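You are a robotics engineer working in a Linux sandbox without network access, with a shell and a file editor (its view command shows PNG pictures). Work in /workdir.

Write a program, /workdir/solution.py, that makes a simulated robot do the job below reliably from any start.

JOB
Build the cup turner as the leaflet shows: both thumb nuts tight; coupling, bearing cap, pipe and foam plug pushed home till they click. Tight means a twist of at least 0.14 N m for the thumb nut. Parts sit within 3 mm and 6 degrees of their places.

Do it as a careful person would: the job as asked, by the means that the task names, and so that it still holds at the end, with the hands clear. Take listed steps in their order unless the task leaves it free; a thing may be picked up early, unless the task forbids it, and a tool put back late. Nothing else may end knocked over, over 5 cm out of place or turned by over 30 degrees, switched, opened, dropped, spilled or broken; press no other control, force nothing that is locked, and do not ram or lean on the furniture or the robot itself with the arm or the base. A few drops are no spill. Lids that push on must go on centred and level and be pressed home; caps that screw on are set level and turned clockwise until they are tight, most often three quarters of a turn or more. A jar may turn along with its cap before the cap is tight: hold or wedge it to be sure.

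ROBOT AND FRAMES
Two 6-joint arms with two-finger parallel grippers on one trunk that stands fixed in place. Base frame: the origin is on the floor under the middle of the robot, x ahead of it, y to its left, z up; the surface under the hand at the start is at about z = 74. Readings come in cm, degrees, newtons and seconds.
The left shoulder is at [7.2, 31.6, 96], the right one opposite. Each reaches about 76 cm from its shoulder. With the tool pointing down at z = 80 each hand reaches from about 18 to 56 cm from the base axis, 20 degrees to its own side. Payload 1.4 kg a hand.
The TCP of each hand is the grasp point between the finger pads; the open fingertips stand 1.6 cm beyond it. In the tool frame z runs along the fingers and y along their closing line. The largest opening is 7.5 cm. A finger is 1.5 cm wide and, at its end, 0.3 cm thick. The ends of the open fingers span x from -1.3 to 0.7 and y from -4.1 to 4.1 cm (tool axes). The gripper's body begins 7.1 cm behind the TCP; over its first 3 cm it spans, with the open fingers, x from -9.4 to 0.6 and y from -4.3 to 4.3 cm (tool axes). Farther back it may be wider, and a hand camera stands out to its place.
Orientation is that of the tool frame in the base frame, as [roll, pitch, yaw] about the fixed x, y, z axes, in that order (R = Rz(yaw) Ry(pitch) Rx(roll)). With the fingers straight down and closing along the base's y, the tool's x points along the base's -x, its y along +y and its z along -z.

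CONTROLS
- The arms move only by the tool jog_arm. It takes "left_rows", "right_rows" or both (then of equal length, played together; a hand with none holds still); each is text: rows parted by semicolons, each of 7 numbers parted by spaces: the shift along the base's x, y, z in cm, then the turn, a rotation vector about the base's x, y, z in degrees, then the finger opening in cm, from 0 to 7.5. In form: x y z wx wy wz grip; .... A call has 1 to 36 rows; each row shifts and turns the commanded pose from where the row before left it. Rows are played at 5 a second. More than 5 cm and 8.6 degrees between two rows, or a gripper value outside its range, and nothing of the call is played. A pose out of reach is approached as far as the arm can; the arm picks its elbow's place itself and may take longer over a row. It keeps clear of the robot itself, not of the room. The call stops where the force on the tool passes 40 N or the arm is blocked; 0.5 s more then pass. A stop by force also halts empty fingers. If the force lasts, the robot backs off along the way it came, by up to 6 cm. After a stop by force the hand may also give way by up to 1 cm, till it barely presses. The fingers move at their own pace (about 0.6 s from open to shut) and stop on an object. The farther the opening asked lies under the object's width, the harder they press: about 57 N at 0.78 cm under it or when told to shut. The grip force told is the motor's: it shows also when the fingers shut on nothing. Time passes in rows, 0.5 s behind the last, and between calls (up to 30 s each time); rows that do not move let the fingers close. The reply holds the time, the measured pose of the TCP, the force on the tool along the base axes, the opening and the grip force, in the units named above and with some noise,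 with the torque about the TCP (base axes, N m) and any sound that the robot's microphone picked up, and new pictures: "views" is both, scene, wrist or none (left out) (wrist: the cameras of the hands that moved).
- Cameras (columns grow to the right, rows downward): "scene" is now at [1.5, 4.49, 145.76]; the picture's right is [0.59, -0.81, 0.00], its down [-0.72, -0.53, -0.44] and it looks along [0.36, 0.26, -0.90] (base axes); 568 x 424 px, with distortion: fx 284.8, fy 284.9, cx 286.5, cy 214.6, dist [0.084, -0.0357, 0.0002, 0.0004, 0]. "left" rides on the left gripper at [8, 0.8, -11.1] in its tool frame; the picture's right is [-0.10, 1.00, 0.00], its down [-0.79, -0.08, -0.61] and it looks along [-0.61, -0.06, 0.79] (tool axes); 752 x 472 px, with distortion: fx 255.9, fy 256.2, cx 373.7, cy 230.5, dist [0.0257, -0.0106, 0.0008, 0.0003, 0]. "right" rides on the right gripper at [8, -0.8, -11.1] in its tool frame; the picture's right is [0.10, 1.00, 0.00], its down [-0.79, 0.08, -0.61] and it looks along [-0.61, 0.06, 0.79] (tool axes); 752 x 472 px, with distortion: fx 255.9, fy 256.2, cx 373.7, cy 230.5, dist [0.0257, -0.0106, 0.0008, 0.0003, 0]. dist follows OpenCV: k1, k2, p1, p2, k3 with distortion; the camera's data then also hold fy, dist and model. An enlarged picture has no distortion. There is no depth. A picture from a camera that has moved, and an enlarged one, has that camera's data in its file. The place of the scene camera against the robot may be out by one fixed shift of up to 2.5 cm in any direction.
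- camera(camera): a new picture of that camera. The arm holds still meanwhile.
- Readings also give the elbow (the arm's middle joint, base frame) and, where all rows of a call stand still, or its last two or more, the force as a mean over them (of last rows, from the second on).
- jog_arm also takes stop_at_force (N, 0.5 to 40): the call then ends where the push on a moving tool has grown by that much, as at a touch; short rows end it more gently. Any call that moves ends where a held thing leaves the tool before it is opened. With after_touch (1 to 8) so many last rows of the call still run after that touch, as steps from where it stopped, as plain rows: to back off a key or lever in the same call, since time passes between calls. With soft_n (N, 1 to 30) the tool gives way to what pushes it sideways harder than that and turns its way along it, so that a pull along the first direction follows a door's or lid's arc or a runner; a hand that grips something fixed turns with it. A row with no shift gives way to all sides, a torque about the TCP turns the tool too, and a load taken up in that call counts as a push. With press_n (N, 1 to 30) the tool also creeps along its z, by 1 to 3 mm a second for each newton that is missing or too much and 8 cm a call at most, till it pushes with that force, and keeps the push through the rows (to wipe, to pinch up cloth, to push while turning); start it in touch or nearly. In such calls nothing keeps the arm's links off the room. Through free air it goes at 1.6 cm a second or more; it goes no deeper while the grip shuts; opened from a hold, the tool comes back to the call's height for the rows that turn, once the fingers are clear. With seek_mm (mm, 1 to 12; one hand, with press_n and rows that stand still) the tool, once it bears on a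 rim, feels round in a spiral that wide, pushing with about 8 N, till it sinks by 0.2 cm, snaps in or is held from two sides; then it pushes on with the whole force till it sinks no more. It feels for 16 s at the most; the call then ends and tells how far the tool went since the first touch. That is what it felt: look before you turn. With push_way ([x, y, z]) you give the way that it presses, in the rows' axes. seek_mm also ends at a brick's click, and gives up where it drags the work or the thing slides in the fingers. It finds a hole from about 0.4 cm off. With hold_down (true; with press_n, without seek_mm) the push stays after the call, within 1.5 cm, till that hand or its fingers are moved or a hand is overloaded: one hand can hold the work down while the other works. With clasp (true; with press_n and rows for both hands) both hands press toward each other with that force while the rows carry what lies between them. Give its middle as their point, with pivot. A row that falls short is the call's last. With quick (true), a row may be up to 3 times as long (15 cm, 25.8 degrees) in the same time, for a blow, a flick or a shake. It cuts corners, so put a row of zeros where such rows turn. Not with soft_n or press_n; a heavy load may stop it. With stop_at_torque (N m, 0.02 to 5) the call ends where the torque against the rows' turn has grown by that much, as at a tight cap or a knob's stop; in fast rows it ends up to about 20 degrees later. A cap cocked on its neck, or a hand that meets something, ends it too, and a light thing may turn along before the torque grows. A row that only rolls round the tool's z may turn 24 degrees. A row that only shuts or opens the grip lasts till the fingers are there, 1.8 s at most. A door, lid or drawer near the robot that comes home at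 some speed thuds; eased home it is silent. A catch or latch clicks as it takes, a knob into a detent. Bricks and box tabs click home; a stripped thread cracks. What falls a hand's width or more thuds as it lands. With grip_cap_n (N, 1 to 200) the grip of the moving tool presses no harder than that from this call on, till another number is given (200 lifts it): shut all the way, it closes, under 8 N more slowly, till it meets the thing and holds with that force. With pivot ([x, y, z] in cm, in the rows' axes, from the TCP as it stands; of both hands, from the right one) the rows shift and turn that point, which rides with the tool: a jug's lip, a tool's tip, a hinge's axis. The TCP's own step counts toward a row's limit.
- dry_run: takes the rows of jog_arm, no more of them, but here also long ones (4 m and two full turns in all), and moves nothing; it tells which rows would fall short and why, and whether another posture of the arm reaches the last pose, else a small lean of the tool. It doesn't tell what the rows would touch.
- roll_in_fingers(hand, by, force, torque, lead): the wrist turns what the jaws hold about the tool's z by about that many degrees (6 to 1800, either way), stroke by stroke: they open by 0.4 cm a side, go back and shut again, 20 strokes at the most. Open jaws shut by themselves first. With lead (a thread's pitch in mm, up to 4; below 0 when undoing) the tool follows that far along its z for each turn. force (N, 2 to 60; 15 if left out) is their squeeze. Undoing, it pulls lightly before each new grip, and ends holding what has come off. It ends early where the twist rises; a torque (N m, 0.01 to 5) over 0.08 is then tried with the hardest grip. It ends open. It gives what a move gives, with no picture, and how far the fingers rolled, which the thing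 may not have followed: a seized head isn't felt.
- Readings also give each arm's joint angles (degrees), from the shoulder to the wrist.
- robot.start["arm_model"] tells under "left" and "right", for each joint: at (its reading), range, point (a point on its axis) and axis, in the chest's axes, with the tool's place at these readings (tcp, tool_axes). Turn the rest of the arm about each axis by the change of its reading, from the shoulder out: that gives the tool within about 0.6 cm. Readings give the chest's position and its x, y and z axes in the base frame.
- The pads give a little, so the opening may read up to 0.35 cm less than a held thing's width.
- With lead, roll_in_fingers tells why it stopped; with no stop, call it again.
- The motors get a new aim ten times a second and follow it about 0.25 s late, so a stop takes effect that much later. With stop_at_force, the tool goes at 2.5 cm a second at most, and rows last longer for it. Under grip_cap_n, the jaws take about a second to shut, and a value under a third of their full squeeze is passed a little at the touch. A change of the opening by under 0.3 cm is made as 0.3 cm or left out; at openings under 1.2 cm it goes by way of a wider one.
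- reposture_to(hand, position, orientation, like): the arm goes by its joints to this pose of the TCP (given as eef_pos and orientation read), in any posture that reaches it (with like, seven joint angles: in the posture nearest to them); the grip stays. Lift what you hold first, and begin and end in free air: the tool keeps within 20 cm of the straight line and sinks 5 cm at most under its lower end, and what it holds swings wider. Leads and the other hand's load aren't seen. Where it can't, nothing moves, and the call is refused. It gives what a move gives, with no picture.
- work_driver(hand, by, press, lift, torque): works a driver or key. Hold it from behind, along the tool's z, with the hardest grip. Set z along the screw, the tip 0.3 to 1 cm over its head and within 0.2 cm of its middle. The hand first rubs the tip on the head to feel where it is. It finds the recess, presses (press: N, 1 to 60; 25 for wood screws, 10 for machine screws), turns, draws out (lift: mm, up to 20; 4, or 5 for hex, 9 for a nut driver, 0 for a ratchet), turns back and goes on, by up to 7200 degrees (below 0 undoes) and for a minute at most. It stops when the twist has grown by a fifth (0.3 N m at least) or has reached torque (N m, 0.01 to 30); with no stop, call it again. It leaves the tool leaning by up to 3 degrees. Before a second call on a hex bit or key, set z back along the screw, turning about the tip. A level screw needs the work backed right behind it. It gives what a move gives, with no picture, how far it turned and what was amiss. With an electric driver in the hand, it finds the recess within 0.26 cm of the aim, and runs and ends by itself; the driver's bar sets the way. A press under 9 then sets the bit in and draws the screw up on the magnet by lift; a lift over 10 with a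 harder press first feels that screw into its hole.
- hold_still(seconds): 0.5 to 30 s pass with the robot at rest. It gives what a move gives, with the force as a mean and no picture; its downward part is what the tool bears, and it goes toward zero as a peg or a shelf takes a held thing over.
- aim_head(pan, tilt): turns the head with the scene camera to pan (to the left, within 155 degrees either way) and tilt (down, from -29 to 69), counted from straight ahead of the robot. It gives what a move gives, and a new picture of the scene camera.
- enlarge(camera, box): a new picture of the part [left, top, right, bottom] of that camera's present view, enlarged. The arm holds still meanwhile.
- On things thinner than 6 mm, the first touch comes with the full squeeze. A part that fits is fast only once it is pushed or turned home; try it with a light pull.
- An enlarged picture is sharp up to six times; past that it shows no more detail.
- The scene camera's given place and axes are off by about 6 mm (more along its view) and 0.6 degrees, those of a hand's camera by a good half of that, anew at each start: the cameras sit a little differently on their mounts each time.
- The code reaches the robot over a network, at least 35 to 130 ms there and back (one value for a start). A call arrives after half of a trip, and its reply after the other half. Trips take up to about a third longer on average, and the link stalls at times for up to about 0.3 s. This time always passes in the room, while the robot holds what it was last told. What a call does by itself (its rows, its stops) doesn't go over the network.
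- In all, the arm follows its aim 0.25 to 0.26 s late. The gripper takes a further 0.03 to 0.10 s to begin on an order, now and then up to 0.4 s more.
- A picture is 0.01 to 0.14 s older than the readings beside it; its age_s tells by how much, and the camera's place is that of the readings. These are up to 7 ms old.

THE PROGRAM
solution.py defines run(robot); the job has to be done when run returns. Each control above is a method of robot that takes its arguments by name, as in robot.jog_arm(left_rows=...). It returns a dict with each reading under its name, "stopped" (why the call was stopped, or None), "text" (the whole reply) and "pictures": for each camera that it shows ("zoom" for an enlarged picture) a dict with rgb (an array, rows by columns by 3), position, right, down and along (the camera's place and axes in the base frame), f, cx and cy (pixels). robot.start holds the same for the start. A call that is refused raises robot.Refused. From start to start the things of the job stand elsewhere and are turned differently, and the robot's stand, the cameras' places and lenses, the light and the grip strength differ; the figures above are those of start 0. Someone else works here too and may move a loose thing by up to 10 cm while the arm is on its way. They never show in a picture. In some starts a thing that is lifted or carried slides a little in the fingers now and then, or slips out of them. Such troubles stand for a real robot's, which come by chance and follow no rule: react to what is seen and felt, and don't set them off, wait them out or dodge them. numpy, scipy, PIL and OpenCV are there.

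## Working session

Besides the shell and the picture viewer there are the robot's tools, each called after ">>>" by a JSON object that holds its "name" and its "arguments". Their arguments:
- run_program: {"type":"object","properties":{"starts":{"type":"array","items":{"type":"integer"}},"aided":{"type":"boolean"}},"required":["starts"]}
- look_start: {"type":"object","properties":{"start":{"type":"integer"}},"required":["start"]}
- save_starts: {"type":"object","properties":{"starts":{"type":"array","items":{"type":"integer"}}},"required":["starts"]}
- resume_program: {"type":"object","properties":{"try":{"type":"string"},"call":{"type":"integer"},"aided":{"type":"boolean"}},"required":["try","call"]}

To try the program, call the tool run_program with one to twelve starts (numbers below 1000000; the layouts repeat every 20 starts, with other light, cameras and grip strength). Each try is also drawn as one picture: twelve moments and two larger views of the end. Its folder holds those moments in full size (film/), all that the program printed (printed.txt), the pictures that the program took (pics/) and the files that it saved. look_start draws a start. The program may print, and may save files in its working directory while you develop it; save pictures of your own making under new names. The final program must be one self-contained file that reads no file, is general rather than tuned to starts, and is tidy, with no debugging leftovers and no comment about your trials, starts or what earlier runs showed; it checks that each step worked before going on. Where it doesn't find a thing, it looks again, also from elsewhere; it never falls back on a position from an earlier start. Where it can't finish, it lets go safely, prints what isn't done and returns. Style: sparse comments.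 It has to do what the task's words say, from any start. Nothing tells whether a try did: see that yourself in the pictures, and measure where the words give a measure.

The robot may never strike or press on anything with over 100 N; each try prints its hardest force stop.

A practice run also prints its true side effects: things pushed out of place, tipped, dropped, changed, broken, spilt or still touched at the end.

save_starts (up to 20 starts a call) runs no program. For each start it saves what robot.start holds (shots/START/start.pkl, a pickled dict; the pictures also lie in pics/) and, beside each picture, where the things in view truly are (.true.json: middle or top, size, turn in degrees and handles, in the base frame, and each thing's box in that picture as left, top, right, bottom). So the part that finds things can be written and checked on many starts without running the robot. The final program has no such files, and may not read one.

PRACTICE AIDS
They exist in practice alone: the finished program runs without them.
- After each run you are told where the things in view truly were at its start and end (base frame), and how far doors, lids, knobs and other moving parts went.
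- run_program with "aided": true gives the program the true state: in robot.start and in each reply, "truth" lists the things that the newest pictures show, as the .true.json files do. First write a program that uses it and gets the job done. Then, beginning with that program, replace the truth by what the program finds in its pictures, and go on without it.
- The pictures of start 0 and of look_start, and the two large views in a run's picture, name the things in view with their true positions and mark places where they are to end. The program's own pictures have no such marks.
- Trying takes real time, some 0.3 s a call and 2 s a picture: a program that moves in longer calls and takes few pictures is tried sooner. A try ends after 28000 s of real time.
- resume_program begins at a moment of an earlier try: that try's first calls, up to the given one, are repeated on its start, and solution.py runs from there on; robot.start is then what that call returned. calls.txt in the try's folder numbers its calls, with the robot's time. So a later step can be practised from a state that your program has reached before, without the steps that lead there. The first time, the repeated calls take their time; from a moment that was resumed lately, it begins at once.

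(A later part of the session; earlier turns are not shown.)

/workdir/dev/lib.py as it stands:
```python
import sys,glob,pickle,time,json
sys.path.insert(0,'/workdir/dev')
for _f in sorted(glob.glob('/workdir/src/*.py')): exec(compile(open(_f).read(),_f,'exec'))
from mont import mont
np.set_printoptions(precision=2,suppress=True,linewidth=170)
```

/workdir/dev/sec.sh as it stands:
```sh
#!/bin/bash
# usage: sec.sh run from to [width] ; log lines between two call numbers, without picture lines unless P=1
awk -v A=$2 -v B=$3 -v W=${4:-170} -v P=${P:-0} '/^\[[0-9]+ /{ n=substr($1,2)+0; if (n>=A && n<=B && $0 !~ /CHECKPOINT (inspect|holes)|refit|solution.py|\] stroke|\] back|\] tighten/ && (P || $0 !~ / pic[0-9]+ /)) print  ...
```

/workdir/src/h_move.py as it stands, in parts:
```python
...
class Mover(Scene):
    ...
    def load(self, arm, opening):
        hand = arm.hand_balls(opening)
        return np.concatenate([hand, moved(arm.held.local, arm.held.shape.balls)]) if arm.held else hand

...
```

```bash
cd /workdir; cat src/f_scene.py
```

```text
# ---------------------------------------------------------------- the scene, and looking at it

class Thing(Node):
    def __init__(self, name, shape):
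        super().__init__()
        self.name, self.shape, self.item = name, shape, Item(shape.mesh, self)
        self.known = self.doubtful = self.fitted = False
        self.kit = None

    def corners(self):
        return apply(self.T, self.shape.mesh.corners)

    def middle(self):
        return apply(self.T, self.shape.mesh.middle)

    def placed(self):
        return self.known and (not isinstance(self.parent, Thing) or self.parent.placed())

    def play(self, lost=False):
        """How far it may have given way since it was last seen."""
        if isinstance(self.parent, Arm):
            return np.array([0.3, 0.03, 0.3, 1, 6, 1])
        if self.fitted:
            return np.array([0.08, 0.03, 0.05, 0.3, 2.5, 0.3]) if 'upright' in self.name else spread(0.1, 1.5)
        if 'board' in self.name:
            return np.array([1, 1, 0, 0, 0, 2]) * lost
        return np.array([0.3, 0.3, 0.03, 0.3, 0.3, 12 / self.shape.mesh.radius])


class Scene:
    def __init__(self, robot):
        self.robot, self.belief, self.sounds = robot, Belief(), ''
        self.left, self.right = self.arms = [Arm(robot, side, self.belief) for side in ('left', 'right')]
        self.table = Node(local=pose((35, 20, 74)))
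        self.belief.reset(self.table, (0, 0, 0.3, 0.05, 0.05, 0))
        trunk = Node()
        self.belief.reset(trunk, spread(1.2, 0))
        self.head = Node(Node(trunk, camera_pose(robot.start['pictures']['scene'])))
        self.belief.reset(self.head, spread((0.6, 0.6, 0.9), 0.6))
        self.cameras = {'scene': self.head, 'left': self.left.camera, 'right': self.right.camera}
        self.lenses = {name: Picture(robot.start['pictures'][name], node) for name, node in self.cameras.items()}
        for lens in self.lenses.values():
            lens.balance()
        self.things = {name: Thing(name, shape) for name, shape in make_shapes().items()}
        for thing in self.things.values():
            self.belief.reset(thing, np.zeros(6))
        self.plate = Item(Mesh(box((-10, 16.5), (-43, 43.3), (84, 86))), Node())
        self.limbs = [Mesh(lathe([(0, -3), (r, -3), (r, norm(np.subtract(b, a)) + 3), (0, norm(np.subtract(b, a)) + 3)],
                                 pose(a, between(Z, np.subtract(b, a))), 8)) for _, a, b, r in self.left.links]

    def call(self, name, **arguments):
        try:
            reply = getattr(self.robot, name)(**arguments)
        except self.robot.Refused as refusal:
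            raise Trouble(f'the robot refused a call ({refusal})')
        self.sounds += reply.get('heard') or ''
        if 'left_eef_pos' in reply:
            for arm in self.arms:
                arm.read(reply)
        return reply

    def known(self):
        return [thing for thing in self.things.values() if thing.placed()]

    def supports(self):
        return [thing for thing in self.known() if thing.shape.top]

    def boards(self):
        return [thing for thing in self.supports() if thing.name != 'base']

    def span(self):
        """How far the place of work reaches to the right and to the left."""
        ys = [board.T[1, 3] for board in self.boards()]
        if len(ys) < 2:
            ys = [self.robot.start[arm.side + '_eef_pos'][1] for arm in self.arms]
        return min(ys) - 24, max(ys) + 27

    def front(self):
        """An x from which on there is sure to be table."""
        return max([board.corners()[:, 0].min() for board in self.boards()], default=18)

    def put(self, thing, parent, T, sigma):
        """Sets the belief about a thing anew; sigma is in the parent's axes."""
        thing.parent, thing.local, thing.known = parent, inv(parent.T) @ T, True
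        self.belief.reset(thing, sigma)

    def attach(self, thing, parent, keep, sigma):
        """Lets a thing ride with another node; keep tells which of its six unknowns carry over."""
        T = thing.T
        J = np.kron(np.eye(2), parent.T[:3, :3].T) @ self.belief.slopes(thing, parent, T[:3, 3])
        self.belief.recast(thing, np.diag(keep) @ J)
        self.belief.loosen(thing, sigma)
        thing.parent, thing.local = parent, inv(parent.T) @ T

    def deposit(self, thing, support, T, sigma, teller):
        """Lays a thing on a support, at a place that shares the errors of the node that tells it."""
        self.put(thing, teller, T, np.zeros(6))
        self.attach(thing, support, (1, 1, 0, 0, 0, 1), sigma)

    def arm_items(self, arm):
        frames = arm.frames(arm.true(arm.q))
        limbs = [Item(mesh, Node(local=frames[link[0]])) for mesh, link in zip(self.limbs, arm.links)]
        return arm.finger_items() + [Item(arm.body, arm)] + limbs

    def items(self):
        """All that may be seen or hide something."""
        return [thing.item for thing in self.known()] + [self.plate] + self.arm_items(self.left) + self.arm_items(self.right)

    def aim_head(self, point):
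        way = point - self.head.T[:3, 3]
        tilt = np.clip(angle(way, Z) - 90, -29, 69)
        data = self.call('aim_head', pan=round(heading(point), 1), tilt=round(tilt, 1))['pictures']['scene']
        self.head.parent.local = camera_pose(data)
        self.belief.loosen(self.head, spread(0.02, 0.04))
        return Picture(data, self.head)

    def picture(self, camera, points=None, margin=1.0):
        """A new picture, enlarged so that it just shows the points."""
        lens = self.lenses[camera]
        if points is not None:
            pixels = np.clip(lens.project(points), 0, lens.size)
            border = margin * lens.f[0] / norm(np.mean(points, 0) - lens.node.T[:3, 3])
            half = max(((np.ptp(pixels, axis=0) / 2 + border) / lens.size).max(), 1 / 12) * lens.size
            if half[0] < 0.42 * lens.size[0]:
                middle = np.clip((pixels.min(0) + pixels.max(0)) / 2, half, lens.size - half)
                box_ = [int(round(v)) for v in (*(middle - half), *(middle + half))]
                return Picture(self.call('enlarge', camera=camera, box=box_)['pictures']['zoom'], lens.node)
        return Picture(self.call('camera', camera=camera)['pictures'][camera], lens.node)

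    def close_look(self, camera, point, radius):
        return self.register(self.picture(camera, point + radius * CUBE, 0))

    def in_view(self, camera, point, radius, share=0.6):
        """Whether the camera has a fair sight of what lies around the point."""
        lens = self.lenses[camera]
        local = apply(inv(lens.node.T), point + 0.6 * radius * CUBE * (1, 1, 0.5))
        if local[:, 2].min() < 3 or not lens.inside(lens.pixels(local)).all():
            return False
        return hidden(lens.node.T, self.items(), local - radius * unit(local)).mean() < share

    def register(self, pic):
        """Corrects the belief by a picture; what is not where it should be is sought again farther off."""
        before = self.belief.state()
        best = self.match(pic)
        for lost in (False, True):
            seen = {n: found for n, found in best.items() if isinstance(n, Thing) and found[1] >= 25}
            poor = [n for n, (score, _) in seen.items() if score < 0.32]
            lying = {n: count for n, (_, count) in seen.items() if not isinstance(n.parent, Arm)}
            if not poor or lost and sum(lying.get(n, 0) for n in poor) <= 0.4 * sum(lying.values()):
                break
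            after, loose = self.belief.state(), set()
            for node in poor + [pic.node.parent]:
                while isinstance(node, (Thing, Arm)):
                    loose.add(node)
                    node = node.parent
            self.belief.restore(before)
            for node in loose:
                self.belief.loosen(node, node.play(lost))
            found = self.match(pic)
            gains = {n: found.get(n, (0,))[0] - score for n, (score, _) in seen.items()}
            if max(gains[n] for n in poor) > 0.12 and sum(gains.values()) > 0.1 + 0.3 * lost:
                say('      again', lost, [nm(n) for n in poor])
                best = found
            else:
                self.belief.restore(after)
        return best

    def refit(self, thing, pic, play=0.25):
        """Corrects the belief by a picture, with ever more play for one thing; tells its agreement and its points."""
        before, best = self.belief.state(), None
        for share in (play, 1.3, 4):
            self.belief.restore(before)
            self.belief.loosen(thing, share * thing.play())
            score, count = (self.match if best else self.register)(pic).get(thing, (0, 0))
            if not best or score > best[0] + 0.1 and count > 0.6 * best[1]:
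                best = score, count, self.belief.state()
            say('      refit', share, score, count) if share > 1 else None
            if best[0] > 0.5 or best[1] == 0:
                break
        self.belief.restore(best[2])
        return best[:2]

    def expect(self, thing, pic, play=0.25):
        """Forgets a thing that should show in the picture and does not."""
        score, count = self.refit(thing, pic, play)
        if count > 15 and score < 0.3 and not isinstance(thing.parent, Arm):
            thing.known = thing.fitted = False
            raise Trouble(f'the {thing.name} is not where it was')

    def match(self, pic):
        """Fits what is known to a picture, the surest first; tells how well each node's edges agree."""
        belief, others, scores = self.belief, self.items(), {}
        todo = [i for i in others if isinstance(i.node, Thing)]
        if pic.node is not self.head and pic.node.parent.opening > 0.8:
            todo += [i for i in others if i.node is pic.node.parent and i.mesh is not i.node.body]
        while todo:
            tracks = [t for t in (Track(pic, item, others) for item in todo) if t.count >= 10]
            if not tracks:
                break
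            blurs = np.array([belief.blur(t) for t in tracks])
            limit = 5 if blurs.min() < 5 else 1.7 * blurs.min()
            batch, todo = ([t for t, b in zip(tracks, blurs) if (b <= limit) == near] for near in (True, False))
            items, todo, before = [t.item for t in batch], [t.item for t in todo], belief.state()
            reach = np.clip(2.5 * blurs[blurs <= limit].max(), 3, 12)
            trials = []
            for step in [None] if limit == 5 else belief.leads(pic, batch, int(min(12 + 3 * limit, 120))):
                fitted = belief.fit(pic, items, others, reach, step)
                trials.append((agreement(fitted)[0], step, fitted, {i.node: agreement(fitted, i.node) for i in items},
                               belief.state()))
                belief.restore(before)
            overall, step, fitted, found, after = max(trials, key=lambda trial: trial[0])
            good = [i for i in items if found[i.node][0] > (0.5 if overall < 0.4 else 0.3 if step is None else 0.38)]
            if len(good) == len(items):
                belief.restore(after)
            elif good:
                belief.fit(pic, good, others, reach, step)
            scores.update(found)
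        return scores
```

```bash
cd /workdir; dev/sec.sh 042_start36 470 490 190 | head -30; echo; dev/sec.sh 042_start22 222 250 220 | head -40; ls runs/042_start36/ck* | tr '\n' ' '
```

```text
[472 1061s] again False (coup)
[472 1061s] coupling sits [-0.01 -0.06 -0.06 2. -0. 0.52]
[472 1061s] CHECKPOINT bush
[472 1061s] ways bush target (0 60) ((2.51 right False))
[480 1092s] gripped bush 1.82 1.76 [-0. -0.08 -0.15 -0.06 0.07 -0.21]
[481 1094s] lifted [ 0.7 -0.1 -1. ] [-0.18 -0. 0.84 0.07 0.31 -0.21]
[482 1095s] ways bush target (0 1) ((1.84 right False))
[484 1102s] hold [-1.92 -0.3 -4.39 -2.09 3.64 -1.36] -0.01
[484 1102s] ways bush target (0 1) ()
[484 1102s] ways bush outlet (0 1) ()
[484 1102s] TROUBLE no grip is found for the bush
[485 1128s] ways bush target (0 1) ()
[485 1128s] ways bush outlet (0 1) ()
[485 1128s] TROUBLE no grip is found for the bush
[486 1151s] ways bush target (0 1) ()
[486 1151s] ways bush outlet (0 1) ()
[486 1151s] TROUBLE no grip is found for the bush
[486 1151s] ~~~~~~~~~^^^^^^^^^^^^^^^^^^^^^^^^^^^^

[222 458s] try 9 [-0.16 0.07 -0. ] 2.38
[223 460s] fed 2.05 [-0.7 0.4 2. ] [-0.09 0.22 2.05]
[224 462s] try 10 [ 0.08 -0.17 0. ] 2.37
[225 464s] fed 1.53 [ 0.3 0.3 -0.7] [ 0.04 -0.03 1.53]
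[226 467s] fed -0.05 [0.6 0.1 3.8] [-0.01 0.07 -0.05]
[230 471s] clamp bar sits [ 0.09 0.05 -0.01 -0.46 0.3 -0.21]
[230 471s] CHECKPOINT first nut
[235 484s] inspect first nut [ 0.3 0.52 -0.8 ] ((47.95 0.99 table 59 30) (1.92 0.70 table 23 23) (-0.26 0.70 table 88 1) (-3.45 0.68 table 90 0))
[235 484s] ways first nut target (4 0) ((11.50 left False))
[242 506s] jog_arm stopped in row 2 (left hand): the force on the tool passed its limit at 44 N (the readings are from after the stop)
[242 506s] TROUBLE the left arm was stopped
[244 510s] ways first nut target (6 0) ((11.60 left False))
runs/042_start36/ck_119.pkl runs/042_start36/ck_172.pkl runs/042_start36/ck_176.pkl runs/042_start36/ck_199.pkl runs/042_start36/ck_224.pkl runs/042_start36/ck_227.pkl runs/042_start36/ck_252.pkl runs/042_start36/ck_255.pkl runs/042_start36/ck_26.pkl runs/042_start36/ck_337.pkl runs/042_start36/ck_340.pkl runs/042_start36/ck_355.pkl runs/042_start36/ck_437.pkl runs/042_start36/ck_46.pkl runs/042_start36/ck_472.pkl runs/042_start36/ck_49.pkl runs/042_start36/ck_57.pkl 
```

```bash
cd /workdir; cat src/k_nut.py; cat dev/off.py; sed -n 1,12p dev/ts.py
```

```text
# ---------------------------------------------------------------- thumb nuts

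PITCH, TIGHT = 0.1, 0.26  # cm for a turn, and the twist to aim at in N m


class Screwer(Handler):
    def over_nut(self, nut, yaws):
        """Tool poses that hold a nut from above."""
        host = self.things['motor upright'].T
        centre = host @ pose((*SEATS[nut.name].at[:2], nut.local[2, 3] + 1.38))
        return centre @ about(2, np.asarray(yaws) - heading(host[:3, 0])) @ turn(180 * Y)

    def swing(self, arm, nut):
        """The first and last yaw of the longest free stroke."""
        yaws, room, hand = np.arange(270, -271, -5), self.room(arm, (nut, self.other(arm))), arm.hand_balls(4.2)
        poses = self.over_nut(nut, yaws)
        free = [e > 7 and self.clearance(arm, room, q, hand[hand[:, 2] < -2]) > 0.5
                for e, q in zip(arm.ease(poses), arm.readings_for(poses))]
        runs = [[yaw for _, yaw in run] for good, run in itertools.groupby(zip(free, yaws), lambda p: p[0]) if good]
        run = max(runs, key=len, default=[0])
        return run[0], run[-1]

    def regrip(self, nut):
        """Sets the open hand that can turn it the farthest round a nut on its stud."""
        arm = max(self.arms, key=lambda a: -np.diff(self.swing(a, nut)))
        first, last = self.swing(arm, nut)
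        if first - last < 55:
            raise Trouble(f'there is no room to turn the {nut.name}')
        self.park(self.other(arm))
        self.travel(arm, self.over_nut(nut, first) @ BACK_OFF, 4.2)
        self.expect(nut, self.picture(arm.side))
        arm.exit = 4.5 * Z
        self.slide(arm, self.over_nut(nut, first) @ pose((0, 0, -1.2)))
        self.close_look(arm.side, nut.T[:3, 3], 3)
        self.settle(arm, self.over_nut(nut, first), 0.1)
        return arm

    def start_nut(self, arm, nut, opening):
        """Leaves a held nut on its stud; tells the arm if its hand can go on to turn it from where it is."""
        host, seat = self.things['motor upright'], SEATS[nut.name]
        askew = angle(arm.T[:3, 2], -Z) > 8 or norm(nut.local[:2, 3]) > 0.3
        if askew:
            self.release(arm, nut, opening, seat.proud)
        arm.held, arm.exit, nut.fitted = None, None if askew else 4.5 * Z, True
        self.put(nut, host, host.T @ pose(seat.at + seat.proud * Z), (0.03, 0.03, 0.08, 0.5, 0.5, 0))
        if not askew and -np.diff(self.swing(arm, nut)) > 120:
            return arm
        self.fingers(arm, opening)
        self.leave(arm)

    def screw(self, arm, nut):
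        """Runs a nut that stands on its stud down, and tightens it."""
        arm, seat = arm or self.regrip(nut), SEATS[nut.name]
        first, last = self.swing(arm, nut)

        def yaw():
            return (first + last) / 2 + wrap(heading(-arm.T[:3, 0]) - (first + last) / 2)

        def arc(to, step, press=0.0):
            poses = self.over_nut(nut, np.linspace(yaw(), to, int(abs(to - yaw()) / step) + 2)[1:])
            poses[:-1, 2, 3] += 0.3 * (not press)
            path = arm.readings_for(poses)
            return path + arm.give(path, nut.T[:3, 3], -press * Z)

        def tighten():
            self.fingers(arm, 0, grip_cap_n=200)
            aim, twists = yaw(), [0]
            while aim > last and (len(twists) < 12 or twists[-1] > 0.13):
                aim -= 5
                self.jog({arm: arm.aims(arc(aim, 20, 1.5))})
                twists.append(arm.moment[2])
                say('tighten', aim, yaw(), arm.moment)
                if np.mean(twists[-2:]) > TIGHT:
                    return True
            return False

        seated = False
        for stroke in range(32):
            self.fingers(arm, 0, grip_cap_n=18)
            if not 1.6 < arm.opening < 2.5:
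                raise Trouble(f'the fingers missed the {nut.name}')
            if not seated:
                before = yaw()
                seated = self.jog({arm: arm.aims(arc(last, 15, 2.5))}, quick=True, stop_at_torque=0.11)
                seated = seated or arm.moment[2] > 0.13
                nut.local[2, 3] = max(nut.local[2, 3] - PITCH * (before - yaw()) / 360, seat.at[2])
                say('stroke', stroke, seated, gap(self.over_nut(nut, yaw()), arm.T), arm.moment, arm.opening, nut.local[2, 3])
            if seated and yaw() > last + 45:
                if tighten():
                    break
                seated = False
            self.fingers(arm, 4.2)
            self.shake(arm, arc(first, 21), 4, quick=True)
            say('back', gap(self.over_nut(nut, yaw()), arm.T))
            if stroke % 5 == 2:
                self.belief.loosen(nut, 0.1 * np.eye(6)[2])
                self.close_look(arm.side, nut.T[:3, 3], 3)
        else:
            raise Trouble(f'the {nut.name} does not get tight')
        self.fingers(arm, 4.2, grip_cap_n=200)
        self.leave(arm)
        self.belief.loosen(nut, 0.1 * np.eye(6)[2])
        self.close_look(arm.side, nut.T[:3, 3], 3)
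        say(nut.name, 'sits', gap(pose(seat.at), nut.local))
exec(open('/workdir/dev/lib.py').read())
exec(open('/workdir/dev/hooks.py').read())
class R: pass
def mk(n):
    r=R(); r.start=dict(pickle.load(open(f'/workdir/shots/{n}/start.pkl','rb')))
    r.start['truth']=json.load(open(f'/workdir/shots/{n}/pics/000_scene.true.json'))['things']
    return r
DEV['offline']=True
# offline scenes from the truth
exec(open('/workdir/dev/off.py').read())
def truth_scene(n, cls=None):
    d = [p for p in sorted(glob.glob(f'/workdir/runs/03[5-7]_start{n}')) if os.path.exists(p + '/survey.pkl')][-1]
    r = R(); r.start = pickle.load(open(d + '/start.pkl', 'rb'))
    s = (cls or Builder)(r); from_truth(s)
    tr = {}
    for t in r.start['truth']: tr.setdefault(t['name'], []).append(t)
    s.things['first board'].kit, s.things['second board'].kit = (KITS[0], SAME), (KITS[1], SAME)
    sg = np.array((0.2, 0.2, 0.05, 0.5, 0.5, 1.5))
    t = tr['bearing cap'][0]
    s.put(s.things['bearing cap'], s.table, pose(t['centre'], rot(t['yaw'] * Z) @ rot((t['tilt'] if t['tilt'] < 170 else 0) * Y)), sg)
```

```bash
cd /workdir; P=1 dev/sec.sh 042_start36 480 484 250; grep -n "refit" runs/042_start36/log.txt | tail -5;  P=1 dev/sec.sh 042_start22 231 262 250; sed -n 238,244p runs/042_start22/calls.txt | cut -c1-150
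```

```text
[480 1092s] gripped bush 1.82 1.76 [-0. -0.08 -0.15 -0.06 0.07 -0.21]
[481 1094s] lifted [ 0.7 -0.1 -1. ] [-0.18 -0. 0.84 0.07 0.31 -0.21]
[482 1095s] ways bush target (0 1) ((1.84 right False))
[484 1102s] pic95 right x1.0 2.3s base:0.54/118(0.29) leaflet:0.80/84(0.35) B1:0.77/105(0.37) B2:0.83/337(0.46) PU:0.56/131(0.26) MU:0.65/98(0.27) motor:0.59/53(0.20) pipe:0.49/90(0.47) foam:0.64/93(0.39) coup:0.55/70(0.21) bush:0.37/73(0.03) tray:
[484 1102s] pic96 right x1.0 0.6s base:0.53/119(0.00) leaflet:0.81/84(0.01) B1:0.78/103(0.02) B2:0.83/335(0.01) PU:0.55/145(0.01) MU:0.65/98(0.01) motor:0.59/52(0.01) pipe:0.50/89(0.01) foam:0.65/94(0.01) coup:0.55/69(0.00) tray:0.49/207(0.01) bar:
[484 1102s] hold [-1.92 -0.3 -4.39 -2.09 3.64 -1.36] -0.01
[484 1102s] ways bush target (0 1) ()
[484 1102s] ways bush outlet (0 1) ()
[484 1102s] TROUBLE no grip is found for the bush
331:[472 1061s]       refit 4 0.48 82
336:[475 1081s]       refit 1.30 0.46 69
337:[475 1081s]       refit 4 0.22 70
343:[484 1102s]       refit 1.30 0.39 69
344:[484 1102s]       refit 4 0.52 47
[234 484s] pic50 left x1.0 0.6s base:0.65/22(0.26) leaflet:0.91/212(0.44) B1:0.77/152(0.25) motor:0.55/71(0.18) cap:0.56/45(0.20) n2:0.58/24(0.23) L:0.61/157 MU:0.46/83(0.20) bar:0.75/145(0.16)
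[235 484s] inspect first nut [ 0.3 0.52 -0.8 ] ((47.95 0.99 table 59 30) (1.92 0.70 table 23 23) (-0.26 0.70 table 88 1) (-3.45 0.68 table 90 0))
[235 484s] ways first nut target (4 0) ((11.50 left False))
[237 499s] pic51 left x1.0 0.8s base:0.58/54(0.11) leaflet:0.89/163(0.23) B1:0.83/254(0.14) B2:0.80/29(0.20) MU:0.88/28(0.09) pipe:0.55/28(0.23) cap:0.85/89(0.12) n1:0.65/24(0.08) L:0.56/130
[239 501s] pic52 left x5.1 0.8s L:0.62/236 base:0.85/16(0.14) B1:0.71/101(0.13) cap:0.81/93(0.11) n1:0.61/132(0.10)
[242 506s] jog_arm stopped in row 2 (left hand): the force on the tool passed its limit at 44 N (the readings are from after the stop)
[242 506s] TROUBLE the left arm was stopped
[244 510s] ways first nut target (6 0) ((11.60 left False))
[246 514s] pic53 left x1.0 0.5s base:0.53/54(0.08) leaflet:0.87/169(0.22) B1:0.81/259(0.15) B2:0.85/33(0.21) MU:0.82/32(0.06) pipe:0.54/32(0.23) cap:0.85/61(0.12) n1:0.62/25(0.10) L:0.54/130
[248 516s] pic54 left x4.8 0.8s L:0.62/229 base:0.81/17(0.03) B1:0.76/102(0.07) n1:0.65/130(0.06) cap:0.83/72(0.06)
[251 522s] gripped first nut 2.20 2.05 [-0.07 -0.01 -0.01 -0.21 0.15 -0.01]
[252 523s] lifted [-0.4 1. -0.1] [-0.23 -0.14 0.82 -0.06 0.51 -0.24]
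[253 525s] ways first nut target (1 0) ((6.66 left False))
[255 530s] pic55 left x1.0 0.8s leaflet:0.66/165(0.29) MU:0.62/148(0.17) motor:0.60/80(0.14) bar:0.72/89(0.14) n1:0.63/44(0.07) L:0.61/120
[255 530s] pic56 left x1.0 0.3s leaflet:0.72/165(0.01) MU:0.65/147(0.03) motor:0.65/80(0.03) bar:0.73/89(0.02) n1:0.66/43(0.05) L:0.61/120
[255 530s] hold [-0.08 -0. 0.09 -0.04 -0.53 0.15] 0.00
[257 532s] pic57 left x3.1 0.4s leaflet:0.68/52(0.09) MU:0.52/79(0.03) motor:0.80/55(0.02) bar:0.48/167(0.01) n1:0.64/132(0.03) L:0.62/277
[259 538s] try 0 [0. 0. 0.] 1.31
[260 540s] fed 0.51 [0.4 1.3 3.6] [ 0.03 -0.07 0.51]
238 500.6 s jog_arm
239 500.7 s enlarge
240 502.8 s jog_arm
241 505.4 s jog_arm
242 506.3 s jog_arm
243 507.8 s hold_still
244 509.6 s jog_arm
```

```bash
cd /workdir; python - <<'E'
import pickle
L=pickle.load(open('runs/042_start22/log.pkl','rb'))
for k in (238,240,241,242,243,249,250,251):
    n,a,r=L[k-1]; print(k,n,{x:r[x] for x in ('left_eef_pos','left_orientation','left_ft_force','left_moment','left_joint angles')}); 
    if k in(241,242): print(a['left_rows'][:400])
E
```

```text
238 jog_arm {'left_eef_pos': [36.74, 32.21, 77.57], 'left_orientation': [175.3, 15.3, 76.9], 'left_ft_force': [-1.0, 1.6, 7.1], 'left_moment': [0.0, 0.14, 0.02], 'left_joint angles': [-5.1, 22.7, 0.0, 127.4, 30.2, 74.1, -107.7]}
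240 jog_arm {'left_eef_pos': [36.75, 32.13, 77.47], 'left_orientation': [174.7, 14.7, 76.2], 'left_ft_force': [-2.3, 2.8, 23.1], 'left_moment': [0.16, 0.5, 0.02], 'left_joint angles': [-4.8, 22.4, 0.0, 128.3, 29.0, 74.4, -107.8]}
241 jog_arm {'left_eef_pos': [36.64, 32.09, 77.17], 'left_orientation': [174.8, 14.0, 75.9], 'left_ft_force': [-7.6, 1.1, 30.6], 'left_moment': [0.29, 0.5, 0.08], 'left_joint angles': [-4.3, 22.5, 0.0, 129.0, 27.9, 75.1, -107.7]}
0.2579 -0.8996 -1.4972 -1.7113 0.0482 -0.3873 3.2000;0.8407 1.0724 1.1404 2.0519 -3.9130 -0.2856 3.2000;-0.7724 -0.9897 -1.0541 -1.8971 3.6053 0.2596 3.2000;0.7097 0.9053 0.9627 1.7321 -3.3033 -0.2409 3.2000;-0.6419 -0.8225 -0.8760 -1.5764 2.9961 0.2156 3.2000;0.5787 0.7382 0.7850 1.4123 -2.6935 -0.1963 3.2000;-0.5114 -0.6552 -0.6978 -1.2558 2.3868 0.1716 3.2000;0.4477 0.5711 0.6073 1.0925 -2.0837
242 jog_arm {'left_eef_pos': [36.34, 32.43, 77.6], 'left_orientation': [176.2, 13.2, 76.9], 'left_ft_force': [1.2, 0.2, 1.3], 'left_moment': [0.05, 0.07, 0.0], 'left_joint angles': [-4.4, 22.0, 0.0, 128.2, 30.0, 76.2, -107.0]}
-0.1171 -1.0744 -1.5342 -2.5392 1.1058 -0.5883 3.2000;0.8406 1.0724 1.1405 2.0518 -3.9128 -0.2856 3.2000;-0.7723 -0.9897 -1.0543 -1.8971 3.6052 0.2596 3.2000;0.7097 0.9053 0.9628 1.7320 -3.3032 -0.2409 3.2000;-0.6419 -0.8225 -0.8761 -1.5764 2.9959 0.2156 3.2000;0.5787 0.7382 0.7851 1.4122 -2.6934 -0.1963 3.2000;-0.5114 -0.6552 -0.6979 -1.2557 2.3867 0.1716 3.2000;0.4477 0.5711 0.6073 1.0925 -2.083
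243 hold_still {'left_eef_pos': [36.82, 32.4, 77.61], 'left_orientation': [175.0, 13.2, 76.6], 'left_ft_force': [1.2, 0.2, 1.8], 'left_moment': [0.01, 0.06, 0.05], 'left_joint angles': [-4.4, 22.1, 0.0, 128.3, 28.9, 76.0, -107.1]}
249 jog_arm {'left_eef_pos': [36.89, 31.36, 75.92], 'left_orientation': [173.1, 15.9, 73.4], 'left_ft_force': [0.4, 0.4, 1.8], 'left_moment': [-0.06, 0.06, -0.02], 'left_joint angles': [-4.3, 24.8, 0.0, 129.8, 24.4, 72.7, -109.8]}
250 jog_arm {'left_eef_pos': [37.01, 31.4, 75.92], 'left_orientation': [172.9, 15.7, 73.4], 'left_ft_force': [-0.3, 0.9, 0.4], 'left_moment': [0.03, 0.01, -0.01], 'left_joint angles': [-4.4, 24.8, 0.0, 129.7, 24.2, 72.9, -109.8]}
251 jog_arm {'left_eef_pos': [37.03, 31.39, 75.92], 'left_orientation': [172.9, 15.7, 73.5], 'left_ft_force': [0.1, -0.1, 0.4], 'left_moment': [0.02, -0.02, -0.02], 'left_joint angles': [-4.3, 24.9, 0.0, 129.7, 24.2, 72.9, -109.7]}
```

```bash
cd /workdir; cat dev/ed.py; cat src/hh_find.py
```

```text
def edit(p,*pairs):
    p='/workdir/'+p; s=open(p).read()
    for a,b in zip(pairs[::2],pairs[1::2]):
        assert s.count(a)==1,(p,a,s.count(a))
        s=s.replace(a,b)
    open(p,'w').write(s)
def cut(p,a,b,new):
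    p='/workdir/'+p; s=open(p).read(); i=s.index(a); j=s.index(b,i) if b else len(s)
    open(p,'w').write(s[:i]+new+s[j:])


# ---------------------------------------------------------------- finding things

# Range of hue, and the saturation from which it counts
HUES = {'wood': (28, 90, 0.22), 'brown': (26, 64, 0.3), 'gold': (26, 100, 0.22), 'red': (-12, 29, 0.45),
        'pink': (-58, -14, 0.14), 'green': (115, 165, 0.35), 'blue': (-178, -120, 0.4)}
PLAN = np.stack(np.meshgrid(np.arange(8, 80, 0.25), np.arange(-56, 96, 0.25), indexing='ij'), -1)
Find = namedtuple('Find', 'merit likeness support T state')


def paint(pic, colour):
    """How much each pixel looks like that colour; what is grey can only be told by its sharp edges."""
    light = pic.light - pic.node.cast
    a, b, value = light[..., 0] - light[..., 1], light[..., 1] - light[..., 2], light.mean(2)
    saturation = np.hypot(a, b)
    if colour in HUES:
        low, high, least = HUES[colour]
        off = np.abs(wrap(np.arctan2(b, a) / RAD - (low + high) / 2)) - (high - low) / 2
        return np.clip(0.5 - off / 10, 0, 1) * np.clip(2 * saturation / least - 1.3, 0, 1)
    if colour == 'print':
        bright = cv2.dilate(value, np.ones((9, 9), np.uint8))
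        ink = np.minimum((bright - value) / 0.25, 1) * (bright > np.percentile(value, 65))
        return np.minimum(2 * cv2.blur(ink, (9, 9)), 1)
    if colour == 'dark':
        return np.clip(np.percentile(value, 75) - value, 0, 0.9) / 0.7
    plain = cv2.erode(np.clip(2.5 - saturation / 0.14, 0, 1), np.ones((3, 3), np.uint8))
    return np.clip(np.abs(value - cv2.GaussianBlur(value, (0, 0), 1.5)) / 0.04 - 0.3, 0, 1) * plain


def outline(pic, item):
    corners = apply(inv(pic.node.T) @ item.node.T @ item.offset, item.mesh.corners)
    corners = corners[corners[:, 2] > 0.5]
    return cv2.convexHull(np.clip(pic.pixels(corners), -9999, 9999).round().astype(np.int32)) if len(corners) else None


def contrast_scores(colour, free, pixels, reach):
    """Mean of the colour map within an outline, less that just around it, for every shift of up to reach."""
    pixels = np.clip(pixels, -200, 950)
    rim = int(np.ptp(pixels, axis=0).max() / 14) + 2
    low = np.floor(pixels.min(0)).astype(int) - rim - 1
    size = np.ceil(pixels.max(0)).astype(int) + rim + 2 - low
    inner = np.zeros(size[::-1], np.float32)
    cv2.fillConvexPoly(inner, cv2.convexHull(np.round(pixels - low).astype(np.int32)), 1)
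    outer = cv2.dilate(inner, np.ones((2 * rim + 1,) * 2, np.uint8)) - inner
    colour, free = (cv2.warpAffine(m, np.c_[np.eye(2), reach - low], tuple((size + 2 * reach).tolist()))
                    for m in (colour, free))
    inside, around = (cv2.matchTemplate(colour * free, m, cv2.TM_CCORR)
                      / np.maximum(cv2.matchTemplate(free, m, cv2.TM_CCORR), 0.4 * m.sum()) for m in (inner, outer))
    return inside - around


class Finder(Mover):
    def top_of(self, support):
        return support.T[2, 3] + (0 if support is self.table else support.shape.top)

    def under(self, thing, point, margin):
        """What a thing at that point may lie on."""
        depths = {s: (s.shape.mesh.corners.max(0) - np.abs(apply(inv(s.T), point)))[:2].min()
                  for s in self.supports() if thing.name in SEATS}
        found = [support for support, depth in depths.items() if depth > -margin]
        return found + ([self.table] if max(depths.values(), default=-9) < margin else [])

    def free_pixels(self, thing, pic):
        """The pixels that nothing else accounts for."""
        free = np.ones(pic.rgb.shape[:2], np.float32)
        for item in self.items():
            hull = outline(pic, item)
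            if item.node is not thing and hull is not None:
                if thing.name not in SEATS or item.node not in self.supports():
                    cv2.fillConvexPoly(free, hull, 0)
                    cv2.polylines(free, [hull], True, 0, 3)
                elif thing.shape.colour == 'grey':
                    for x, y in Track(pic, item, [], 2).pixels.round().astype(int).tolist():
                        cv2.circle(free, (x, y), 4, 0, -1)
        return free

    def anchors(self, thing, pic, near=None):
        """Points where the thing may be, the likeliest first."""
        size, level = thing.shape.blob, self.table.T[2, 3] + thing.shape.level
        step = max(1, int(size / 2))
        plan = PLAN[::step, ::step]
        local = apply(inv(pic.node.T), np.dstack([plan, np.full(plan.shape[:2], level)]))
        pixels = pic.pixels(local).astype(np.float32)
        pixels[norm(local[..., :2], axis=2) > 1.8 * local[..., 2]] = -9
        free, colour, base = self.free_pixels(thing, pic), paint(pic, thing.shape.colour), self.things['base']
        hull = outline(pic, base.item) if base.known and thing is not base else None
        if hull is not None and thing.shape.colour in ('wood', 'brown', 'gold'):
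            colour *= cv2.fillConvexPoly(np.ones_like(colour), hull, 0.3)
        free, colour = (cv2.remap(m, pixels, None, cv2.INTER_LINEAR) for m in (free, colour * free))
        sigma = 4 * size / step
        narrow, wide = (cv2.GaussianBlur(colour, (0, 0), s) / np.maximum(cv2.GaussianBlur(free, (0, 0), s), 0.6)
                        for s in (0.5 * sigma, 1.5 * sigma))
        blob = (narrow - wide) * (3 if thing.shape.colour == 'grey' else 1)
        tops = (blob >= cv2.dilate(blob, np.ones((2 * int(sigma) + 1,) * 2, np.uint8))) & (blob > 0.08)
        tops &= self.in_bounds(thing, plan)
        if near is not None:
            blob *= 0.3 + 0.7 * np.exp(-(norm(plan - near[:2], axis=2) / 16) ** 2)
        return [np.r_[plan[tops][k], level] for k in np.argsort(-blob[tops])[:4] if blob[tops][k] > 0.3 * blob[tops].max()]

    def in_bounds(self, thing, points):
        low, high = self.span() if thing.name in SEATS else (-50, 85)
        front = self.front() - 6 if thing.name in SEATS else 12
        return (points[..., 1] > low) & (points[..., 1] < high) & (points[..., 0] > front) & (points[..., 0] < 78)

    def guesses(self, thing, pic, point, lies):
        """Poses near a point at which the thing's edges and colour show, the best few."""
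        shape = thing.shape
        scale = pic.f[0] / apply(inv(pic.node.T), point)[2]
        shrink = max(1.0, shape.mesh.radius * scale / 26)
        maps, reach = pic.edge_maps(shrink), int((0.7 * shape.blob + 0.5) * scale / shrink) + 2
        colour, free = (cv2.resize(m, maps[0].shape[::-1], interpolation=cv2.INTER_AREA)
                        for m in (paint(pic, shape.colour), self.free_pixels(thing, pic)))
        maps, floors = [m * (0.3 + 0.7 * free) for m in maps], [s.item for s in self.supports() if shape.sunk]
        pixel, found, kept = pic.project(point), [], []
        for support in self.under(thing, pic.on_level(pixel, self.table.T[2, 3] + 2.5), 2.5):
            top = self.top_of(support)
            for lie in lies:
                mark = apply(lie, shape.painted.mean(0))
                T = shifted(lie, pic.on_level(pixel, top + mark[2]) - mark)
                track = Track(pic, Item(shape.mesh, Node(local=T)), floors, 4 * shrink)
                if track.count < 8:
                    continue
                scores = shift_scores(maps, (track.pixels + 0.5) / shrink - 0.5, track.layers(), reach)
                if shape.colour != 'grey':
                    corners = (pic.project(apply(T, shape.painted)) + 0.5) / shrink - 0.5
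                    scores += 0.3 * contrast_scores(colour, free, corners, reach)
                score, shift = peak(scores)
                T = shifted(lie, pic.on_level(pixel + shift * shrink, top + mark[2]) - mark)
                if support in self.under(thing, T[:3, 3], 0.8):
                    found.append((score, support, T))
        found.sort(key=lambda f: -f[0])
        for score, support, T in found:
            if len(kept) < 7 and score > 0.6 * found[0][0] and not any(
                    s is support and norm((U - T)[:3, 3]) < 0.4 * shape.blob and shape.apart(T, U) < 25 for s, U in kept):
                kept.append((support, T))
        return kept

    def trials(self, thing, pic, guesses, teller=None):
        """Fits the thing to the picture from each guess, and lists the outcomes by merit; the belief stays as it is."""
        shape, belief, loose = thing.shape, self.belief, 0.3 + 0.05 * thing.shape.mesh.radius
        colour, free = paint(pic, shape.colour), self.free_pixels(thing, pic)
        before, was, finds = belief.state(), (thing.parent, thing.known), []
        for support, T in guesses:
            aslant = shape.slant(T) > 7
            sigma = (loose, loose, 0.5, 12, 12, 8) if aslant else (loose, loose, 0.08, 1, 1, 5)
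            self.deposit(thing, support, T, sigma, teller or pic.node)
            reach = np.clip(0.12 * shape.mesh.radius * pic.f[0] / norm((T - pic.node.T)[:3, 3]), 5, 14)
            odds, count = agreement(belief.fit(pic, [thing.item], self.items(), reach))
            if aslant:
                sight = thing.T[:3, 3] - pic.node.T[:3, 3]
                T = shifted(thing.T, sight * (self.top_of(support) - thing.corners()[:, 2].min()) / sight[2])
                belief.restore(before)
                self.deposit(thing, support, T, (loose, loose, 0.15, 7, 7, 7), pic.node)
                odds, count = agreement(belief.fit(pic, [thing.item], self.items(), reach))
            whole = Track(pic, thing.item, [s.item for s in self.supports() if shape.sunk], clip=False).count
            if count > max(14, 0.4 * whole):
                contrast = contrast_scores(colour, free, pic.project(apply(thing.T, shape.painted)), 0)[0, 0]
                odds -= 0.07 * aslant
                likeness = odds + (0.3 if shape.colour in ('grey', 'print') else 0.5 * contrast)
                finds.append(Find((odds - 0.3) * count, likeness, support, thing.T, belief.state()))
            belief.restore(before)
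        thing.parent, thing.known = was
        return sorted(finds, key=lambda f: -f.merit)

    def adopt(self, thing, find):
        thing.parent, thing.known = find.support, True
        self.belief.restore(find.state)

    def zoom(self, camera, thing, point):
        return self.picture(camera, point + (1.1 * thing.shape.mesh.radius + 1) * CUBE * (1, 1, 0.3))

    def recognise(self, thing, camera, point):
        """Takes the thing to be where the camera shows it near the point, if it does."""
        shape, pic = thing.shape, self.zoom(camera, thing, point)
        enough = 0.72 if thing.name in SEATS and shape.colour != 'grey' else 0.85
        finds = self.trials(thing, pic, self.guesses(thing, pic, point, shape.lies))
        if thing.name in SEATS and 0 < enough - max((f.likeness for f in finds), default=0) < 0.15:
            finds = self.trials(thing, pic, self.guesses(thing, pic, point, shape.leans))
        say('   ', thing.name, point[:2], [(f.merit, f.likeness) for f in finds[:3]])
        best = next((f for f in finds if f.likeness > enough), None)
        if best:
            self.adopt(thing, best)
            thing.doubtful = thing.name in SEATS or shape.colour == 'dark' and best.likeness < 1.1
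        return best

    def find_in_holder(self, thing, camera, wide):
        kit, boards = HOLDERS[thing.name], self.boards()
        frames = [(board, board.kit[1]) for board in boards if board.kit and board.kit[0] is kit]
        frames = frames or [(board, flip) for board in boards if not board.kit for flip in HALF_TURN]
        for board, flip in frames:
            T, middle = board.T @ flip @ pose(kit[thing.name]), thing.shape.mesh.middle
            if thing.known or not self.in_view(camera, apply(T, middle), thing.shape.mesh.radius, 0.8):
                continue
            if board.kit or any(f.likeness > 0.6 for f in self.trials(thing, wide, [(board, T)], board)):
                turned = T @ pose(middle) @ HALF_TURN[1] @ pose(-middle)
                finds = self.trials(thing, self.zoom(camera, thing, T[:3, 3]), [(board, T), (board, turned)], board)
                say('   ', thing.name, 'holder', T[:2, 3], [(f.merit, f.likeness) for f in finds[:3]])
                best = max(finds, key=lambda f: f.likeness + 0.08 * f.T[:3, 0] @ T[:3, 0], default=None)
                if best and best.likeness > (0.76 if board.kit else 0.85):
                    self.adopt(thing, best)
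                    board.kit, board.doubtful = (kit, flip), False

    def scan(self, camera, things, near=None, anywhere=True, spurned=()):
        """Seeks the things in the camera's present view."""
        wide = self.picture(camera)
        self.register(wide)
        for thing in things:
            if thing.name in HOLDERS and not thing.known:
                self.find_in_holder(thing, camera, wide)
            if not thing.known and (anywhere or thing.name not in HOLDERS):
                for point in self.anchors(thing, wide, near):
                    fresh = all(shape is not thing.shape or norm((point - p)[:2]) > 2 for shape, p in spurned)
                    if fresh and self.recognise(thing, camera, point):
                        break

    def look_at(self, target, distance, slope, axis=Z, sights=(), point=None):
        """Brings a hand camera to see a thing or a point, along the axis if it can, and not along earlier sights."""
        point = target.middle() if point is None else point
        turns = (about(2, np.arange(-180, 180, 20))[:, None] @ about(1, 180 - np.arange(-15, 46, 15))).reshape(-1, 4, 4)
        options = []
        for arm, far, off in itertools.product(self.arms, (1, 1.25, 1.6), (22, 33, 43)):
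            ray = far * distance * (rot(-off * Y) @ Z)
            poses = shifted(turns, point - turns[:, :3, :3] @ (arm.camera.local[:3, 3] + ray))
            sight, ease, q = unit(turns[:, :3, :3] @ ray), arm.ease(poses), arm.readings_for(poses)
            cost = ((angle(sight, -Z) - slope) / 12) ** 2 + 6 * far + 12 / np.maximum(ease, 1)
            cost += norm(q - arm.q, axis=1) / 150 - 4 * np.abs(unit(sight * (1, 1, 0)) @ axis)
            for earlier in sights:
                cost += 6 * np.maximum(1 - angle(sight, earlier) / 60, 0)
            options += [(cost[k], arm, q[k], sight[k]) for k in np.flatnonzero(ease > 4) if not arm.held]
        rooms = {arm: self.room(arm, (self.other(arm),) * (not self.other(arm).held)) for arm in self.arms}
        screens = [thing.item for thing in self.known() if thing is not target] + [self.plate]
        screens += [item for arm in self.arms if arm.held for item in self.arm_items(arm)]
        for _, arm, q, sight in sorted(options, key=lambda option: option[0]):
            eye = arm.forward(arm.true(q)) @ arm.camera.local
            covered = hidden(eye, screens, apply(inv(eye), point + 0.8 * (CUBE + Z))).mean() > 0.3
            if not covered and self.clearance(arm, rooms[arm], q, arm.hand_balls(WIDEST)) > 2.3:
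                self.park(self.other(arm))
                self.travel(arm, q, WIDEST)
                return arm.side, sight
        raise Trouble('no camera can get a view')

    def rivals(self, thing, pic, point, earlier):
        """The ways in which the thing may lie, each with its merit over all pictures so far."""
        shape, rivals = thing.shape, []
        for merit, find in earlier:
            lie = pose((0, 0, find.T[2, 3] - self.top_of(find.support)), find.T[:3, :3])
            rivals += [(merit + f.merit, f) for f in self.trials(thing, pic, self.guesses(thing, pic, point, [lie]))[:1]]
        if not earlier:
            lies = [shape.lies, shape.leans] if thing.name in SEATS else [shape.lies]
            for find in self.trials(thing, pic, [g for ways in lies for g in self.guesses(thing, pic, point, ways)]):
                if find.likeness > 0.65 and all(shape.apart(find.T, f.T) > 12 for _, f in rivals):
                    rivals.append((find.merit, find))
        return sorted(rivals, key=lambda rival: -rival[0])[:4]

    def inspect(self, thing):
        """Settles from close by how a loose thing lies; forgets it if it is not there."""
        shape, point = thing.shape, apply(thing.T, thing.shape.painted.mean(0))
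        axis = thing.T[:3, 0 if thing.name in HOLDERS else 2] * (1, 1, 0)
        sights, rivals, best = [], [], None
        thing.doubtful = False
        while len(sights) < 2:
            thing.known = True
            camera, sight = self.look_at(thing, 21 + shape.mesh.radius, 45, axis, sights)
            sights.append(sight)
            thing.known = False
            wide = self.picture(camera)
            self.register(wide)
            near = [p for p in self.anchors(thing, wide, point) if norm(np.cross(p - point, sight)) < 2.5]
            aim = near[0] if near and shape.colour != 'grey' else point
            pic = self.zoom(camera, thing, aim)
            spy('inspect', self, thing, pic, aim)
            rivals = self.rivals(thing, pic, aim, rivals)
            say('    inspect', thing.name, sight, [(m, f.likeness, nm(f.support), int(angle(f.T[:3, 2], Z)), int(shape.slant(f.T))) for m, f in rivals])
            if rivals:
                merit, best = rivals[0]
                others = [m for m, f in rivals[1:] if thing.name != 'bearing cap' or shape.apart(f.T, best.T) < 160]
                if best.likeness > 0.9 and max(others, default=0) < 0.7 * merit:
                    break
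        if rivals and best.likeness > 0.76:
            self.adopt(thing, best)
            if thing.name == 'bearing cap':
                self.read_holes(thing)

    def read_holes(self, cap):
        """Tells the cap's underside from its top by the widened mouths of its holes."""
        sights, odds = [], []
        while len(odds) < 60 and len(sights) < 3:
            normal = cap.T[:3, 2]
            camera, sight = self.look_at(cap, 21, 62 if abs(normal[2]) < 0.7 else 25, normal * (1, 1, 0), sights)
            sights.append(sight)
            self.register(self.picture(camera))
            flip = turn(180 * Y * (sight @ normal < 0))
            for y in (-3, 3) * bool(abs(sight @ normal) > 0.5):
                pic = self.picture(camera, apply(cap.T, (0, y, 0)) + 1.2 * CUBE, 0)
                self.register(pic)
                spy('holes', self, cap, pic, sight)
                track = Track(pic, Item(cap.shape.mesh, cap, flip), self.items(), 4)
                if track.count:
                    track.scan(3)
                    found = track.match(1.1)[1][(np.abs(track.local[:, :2]) < (0.5, 3.6)).all(1)]
                    odds += list((found - 0.25) * np.sign(sight @ normal))
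                    say('    holes', sight @ normal, len(found), np.mean(found) if len(found) else 0)
        if sum(odds) < 0:
            cap.local = cap.local @ turn(180 * Y)

    def outlooks(self, near):
        """Brings one camera after another to a new view of the work, and names it."""
        sights = {}
        for _ in range(3):
            low, high = self.span()
            middle = np.array([38, (low + high - 3) / 2, 76])
            spots = [board.T[:3, 3] for board in self.boards()] if len(self.boards()) > 1 else []
            spots += [middle + (dx, dy, 0) for dx in (-8, 10) for dy in (30, -30, 0)]
            for k, spot in enumerate([near] * (near is not None) + [None] + spots):
                if spot is None:
                    for arm in self.arms:
                        self.park(arm)
                    self.aim_head(middle)
                    yield 'scene'
                    continue
                try:
                    camera, sight = self.look_at(None, 36, 22 + 12 * len(sights.setdefault(k, [])), Z, sights[k], spot)
                except Trouble:
                    continue
                sights[k].append(sight)
                yield camera

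    def confirm(self, thing):
        """Whether a thing that was found from afar is really there."""
        if thing.known and thing.doubtful:
            try:
                self.inspect(thing)
            except Trouble:
                thing.known = True
        return thing.known

    def search(self, things, near=None, views=15):
        """Looks from one place after another till the things are found."""
        spurned = []
        for count, camera in enumerate(itertools.islice(self.outlooks(near), views)):
            say('outlook', count, camera, [nm(t) for t in things if not t.known])
            self.scan(camera, things, near, near is not None or count > 3, spurned)
            for thing in things:
                if thing.known and not self.confirm(thing) and count % 5 < 4:
                    spurned.append((thing.shape, thing.T[:3, 3]))
            if all(thing.known for thing in things):
                break

    def survey(self):
        """Finds the base, the boards and what stands on them, and takes note of the small parts that lie about."""
        things = list(self.things.values())
        self.scan('scene', things[:1])
        self.search([thing for thing in things if thing.name in HOLDERS or thing.name not in SEATS])
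        for camera in itertools.islice(self.outlooks(None), 3):
            self.scan(camera, things)
            if all(thing.known for thing in things):
                break
```

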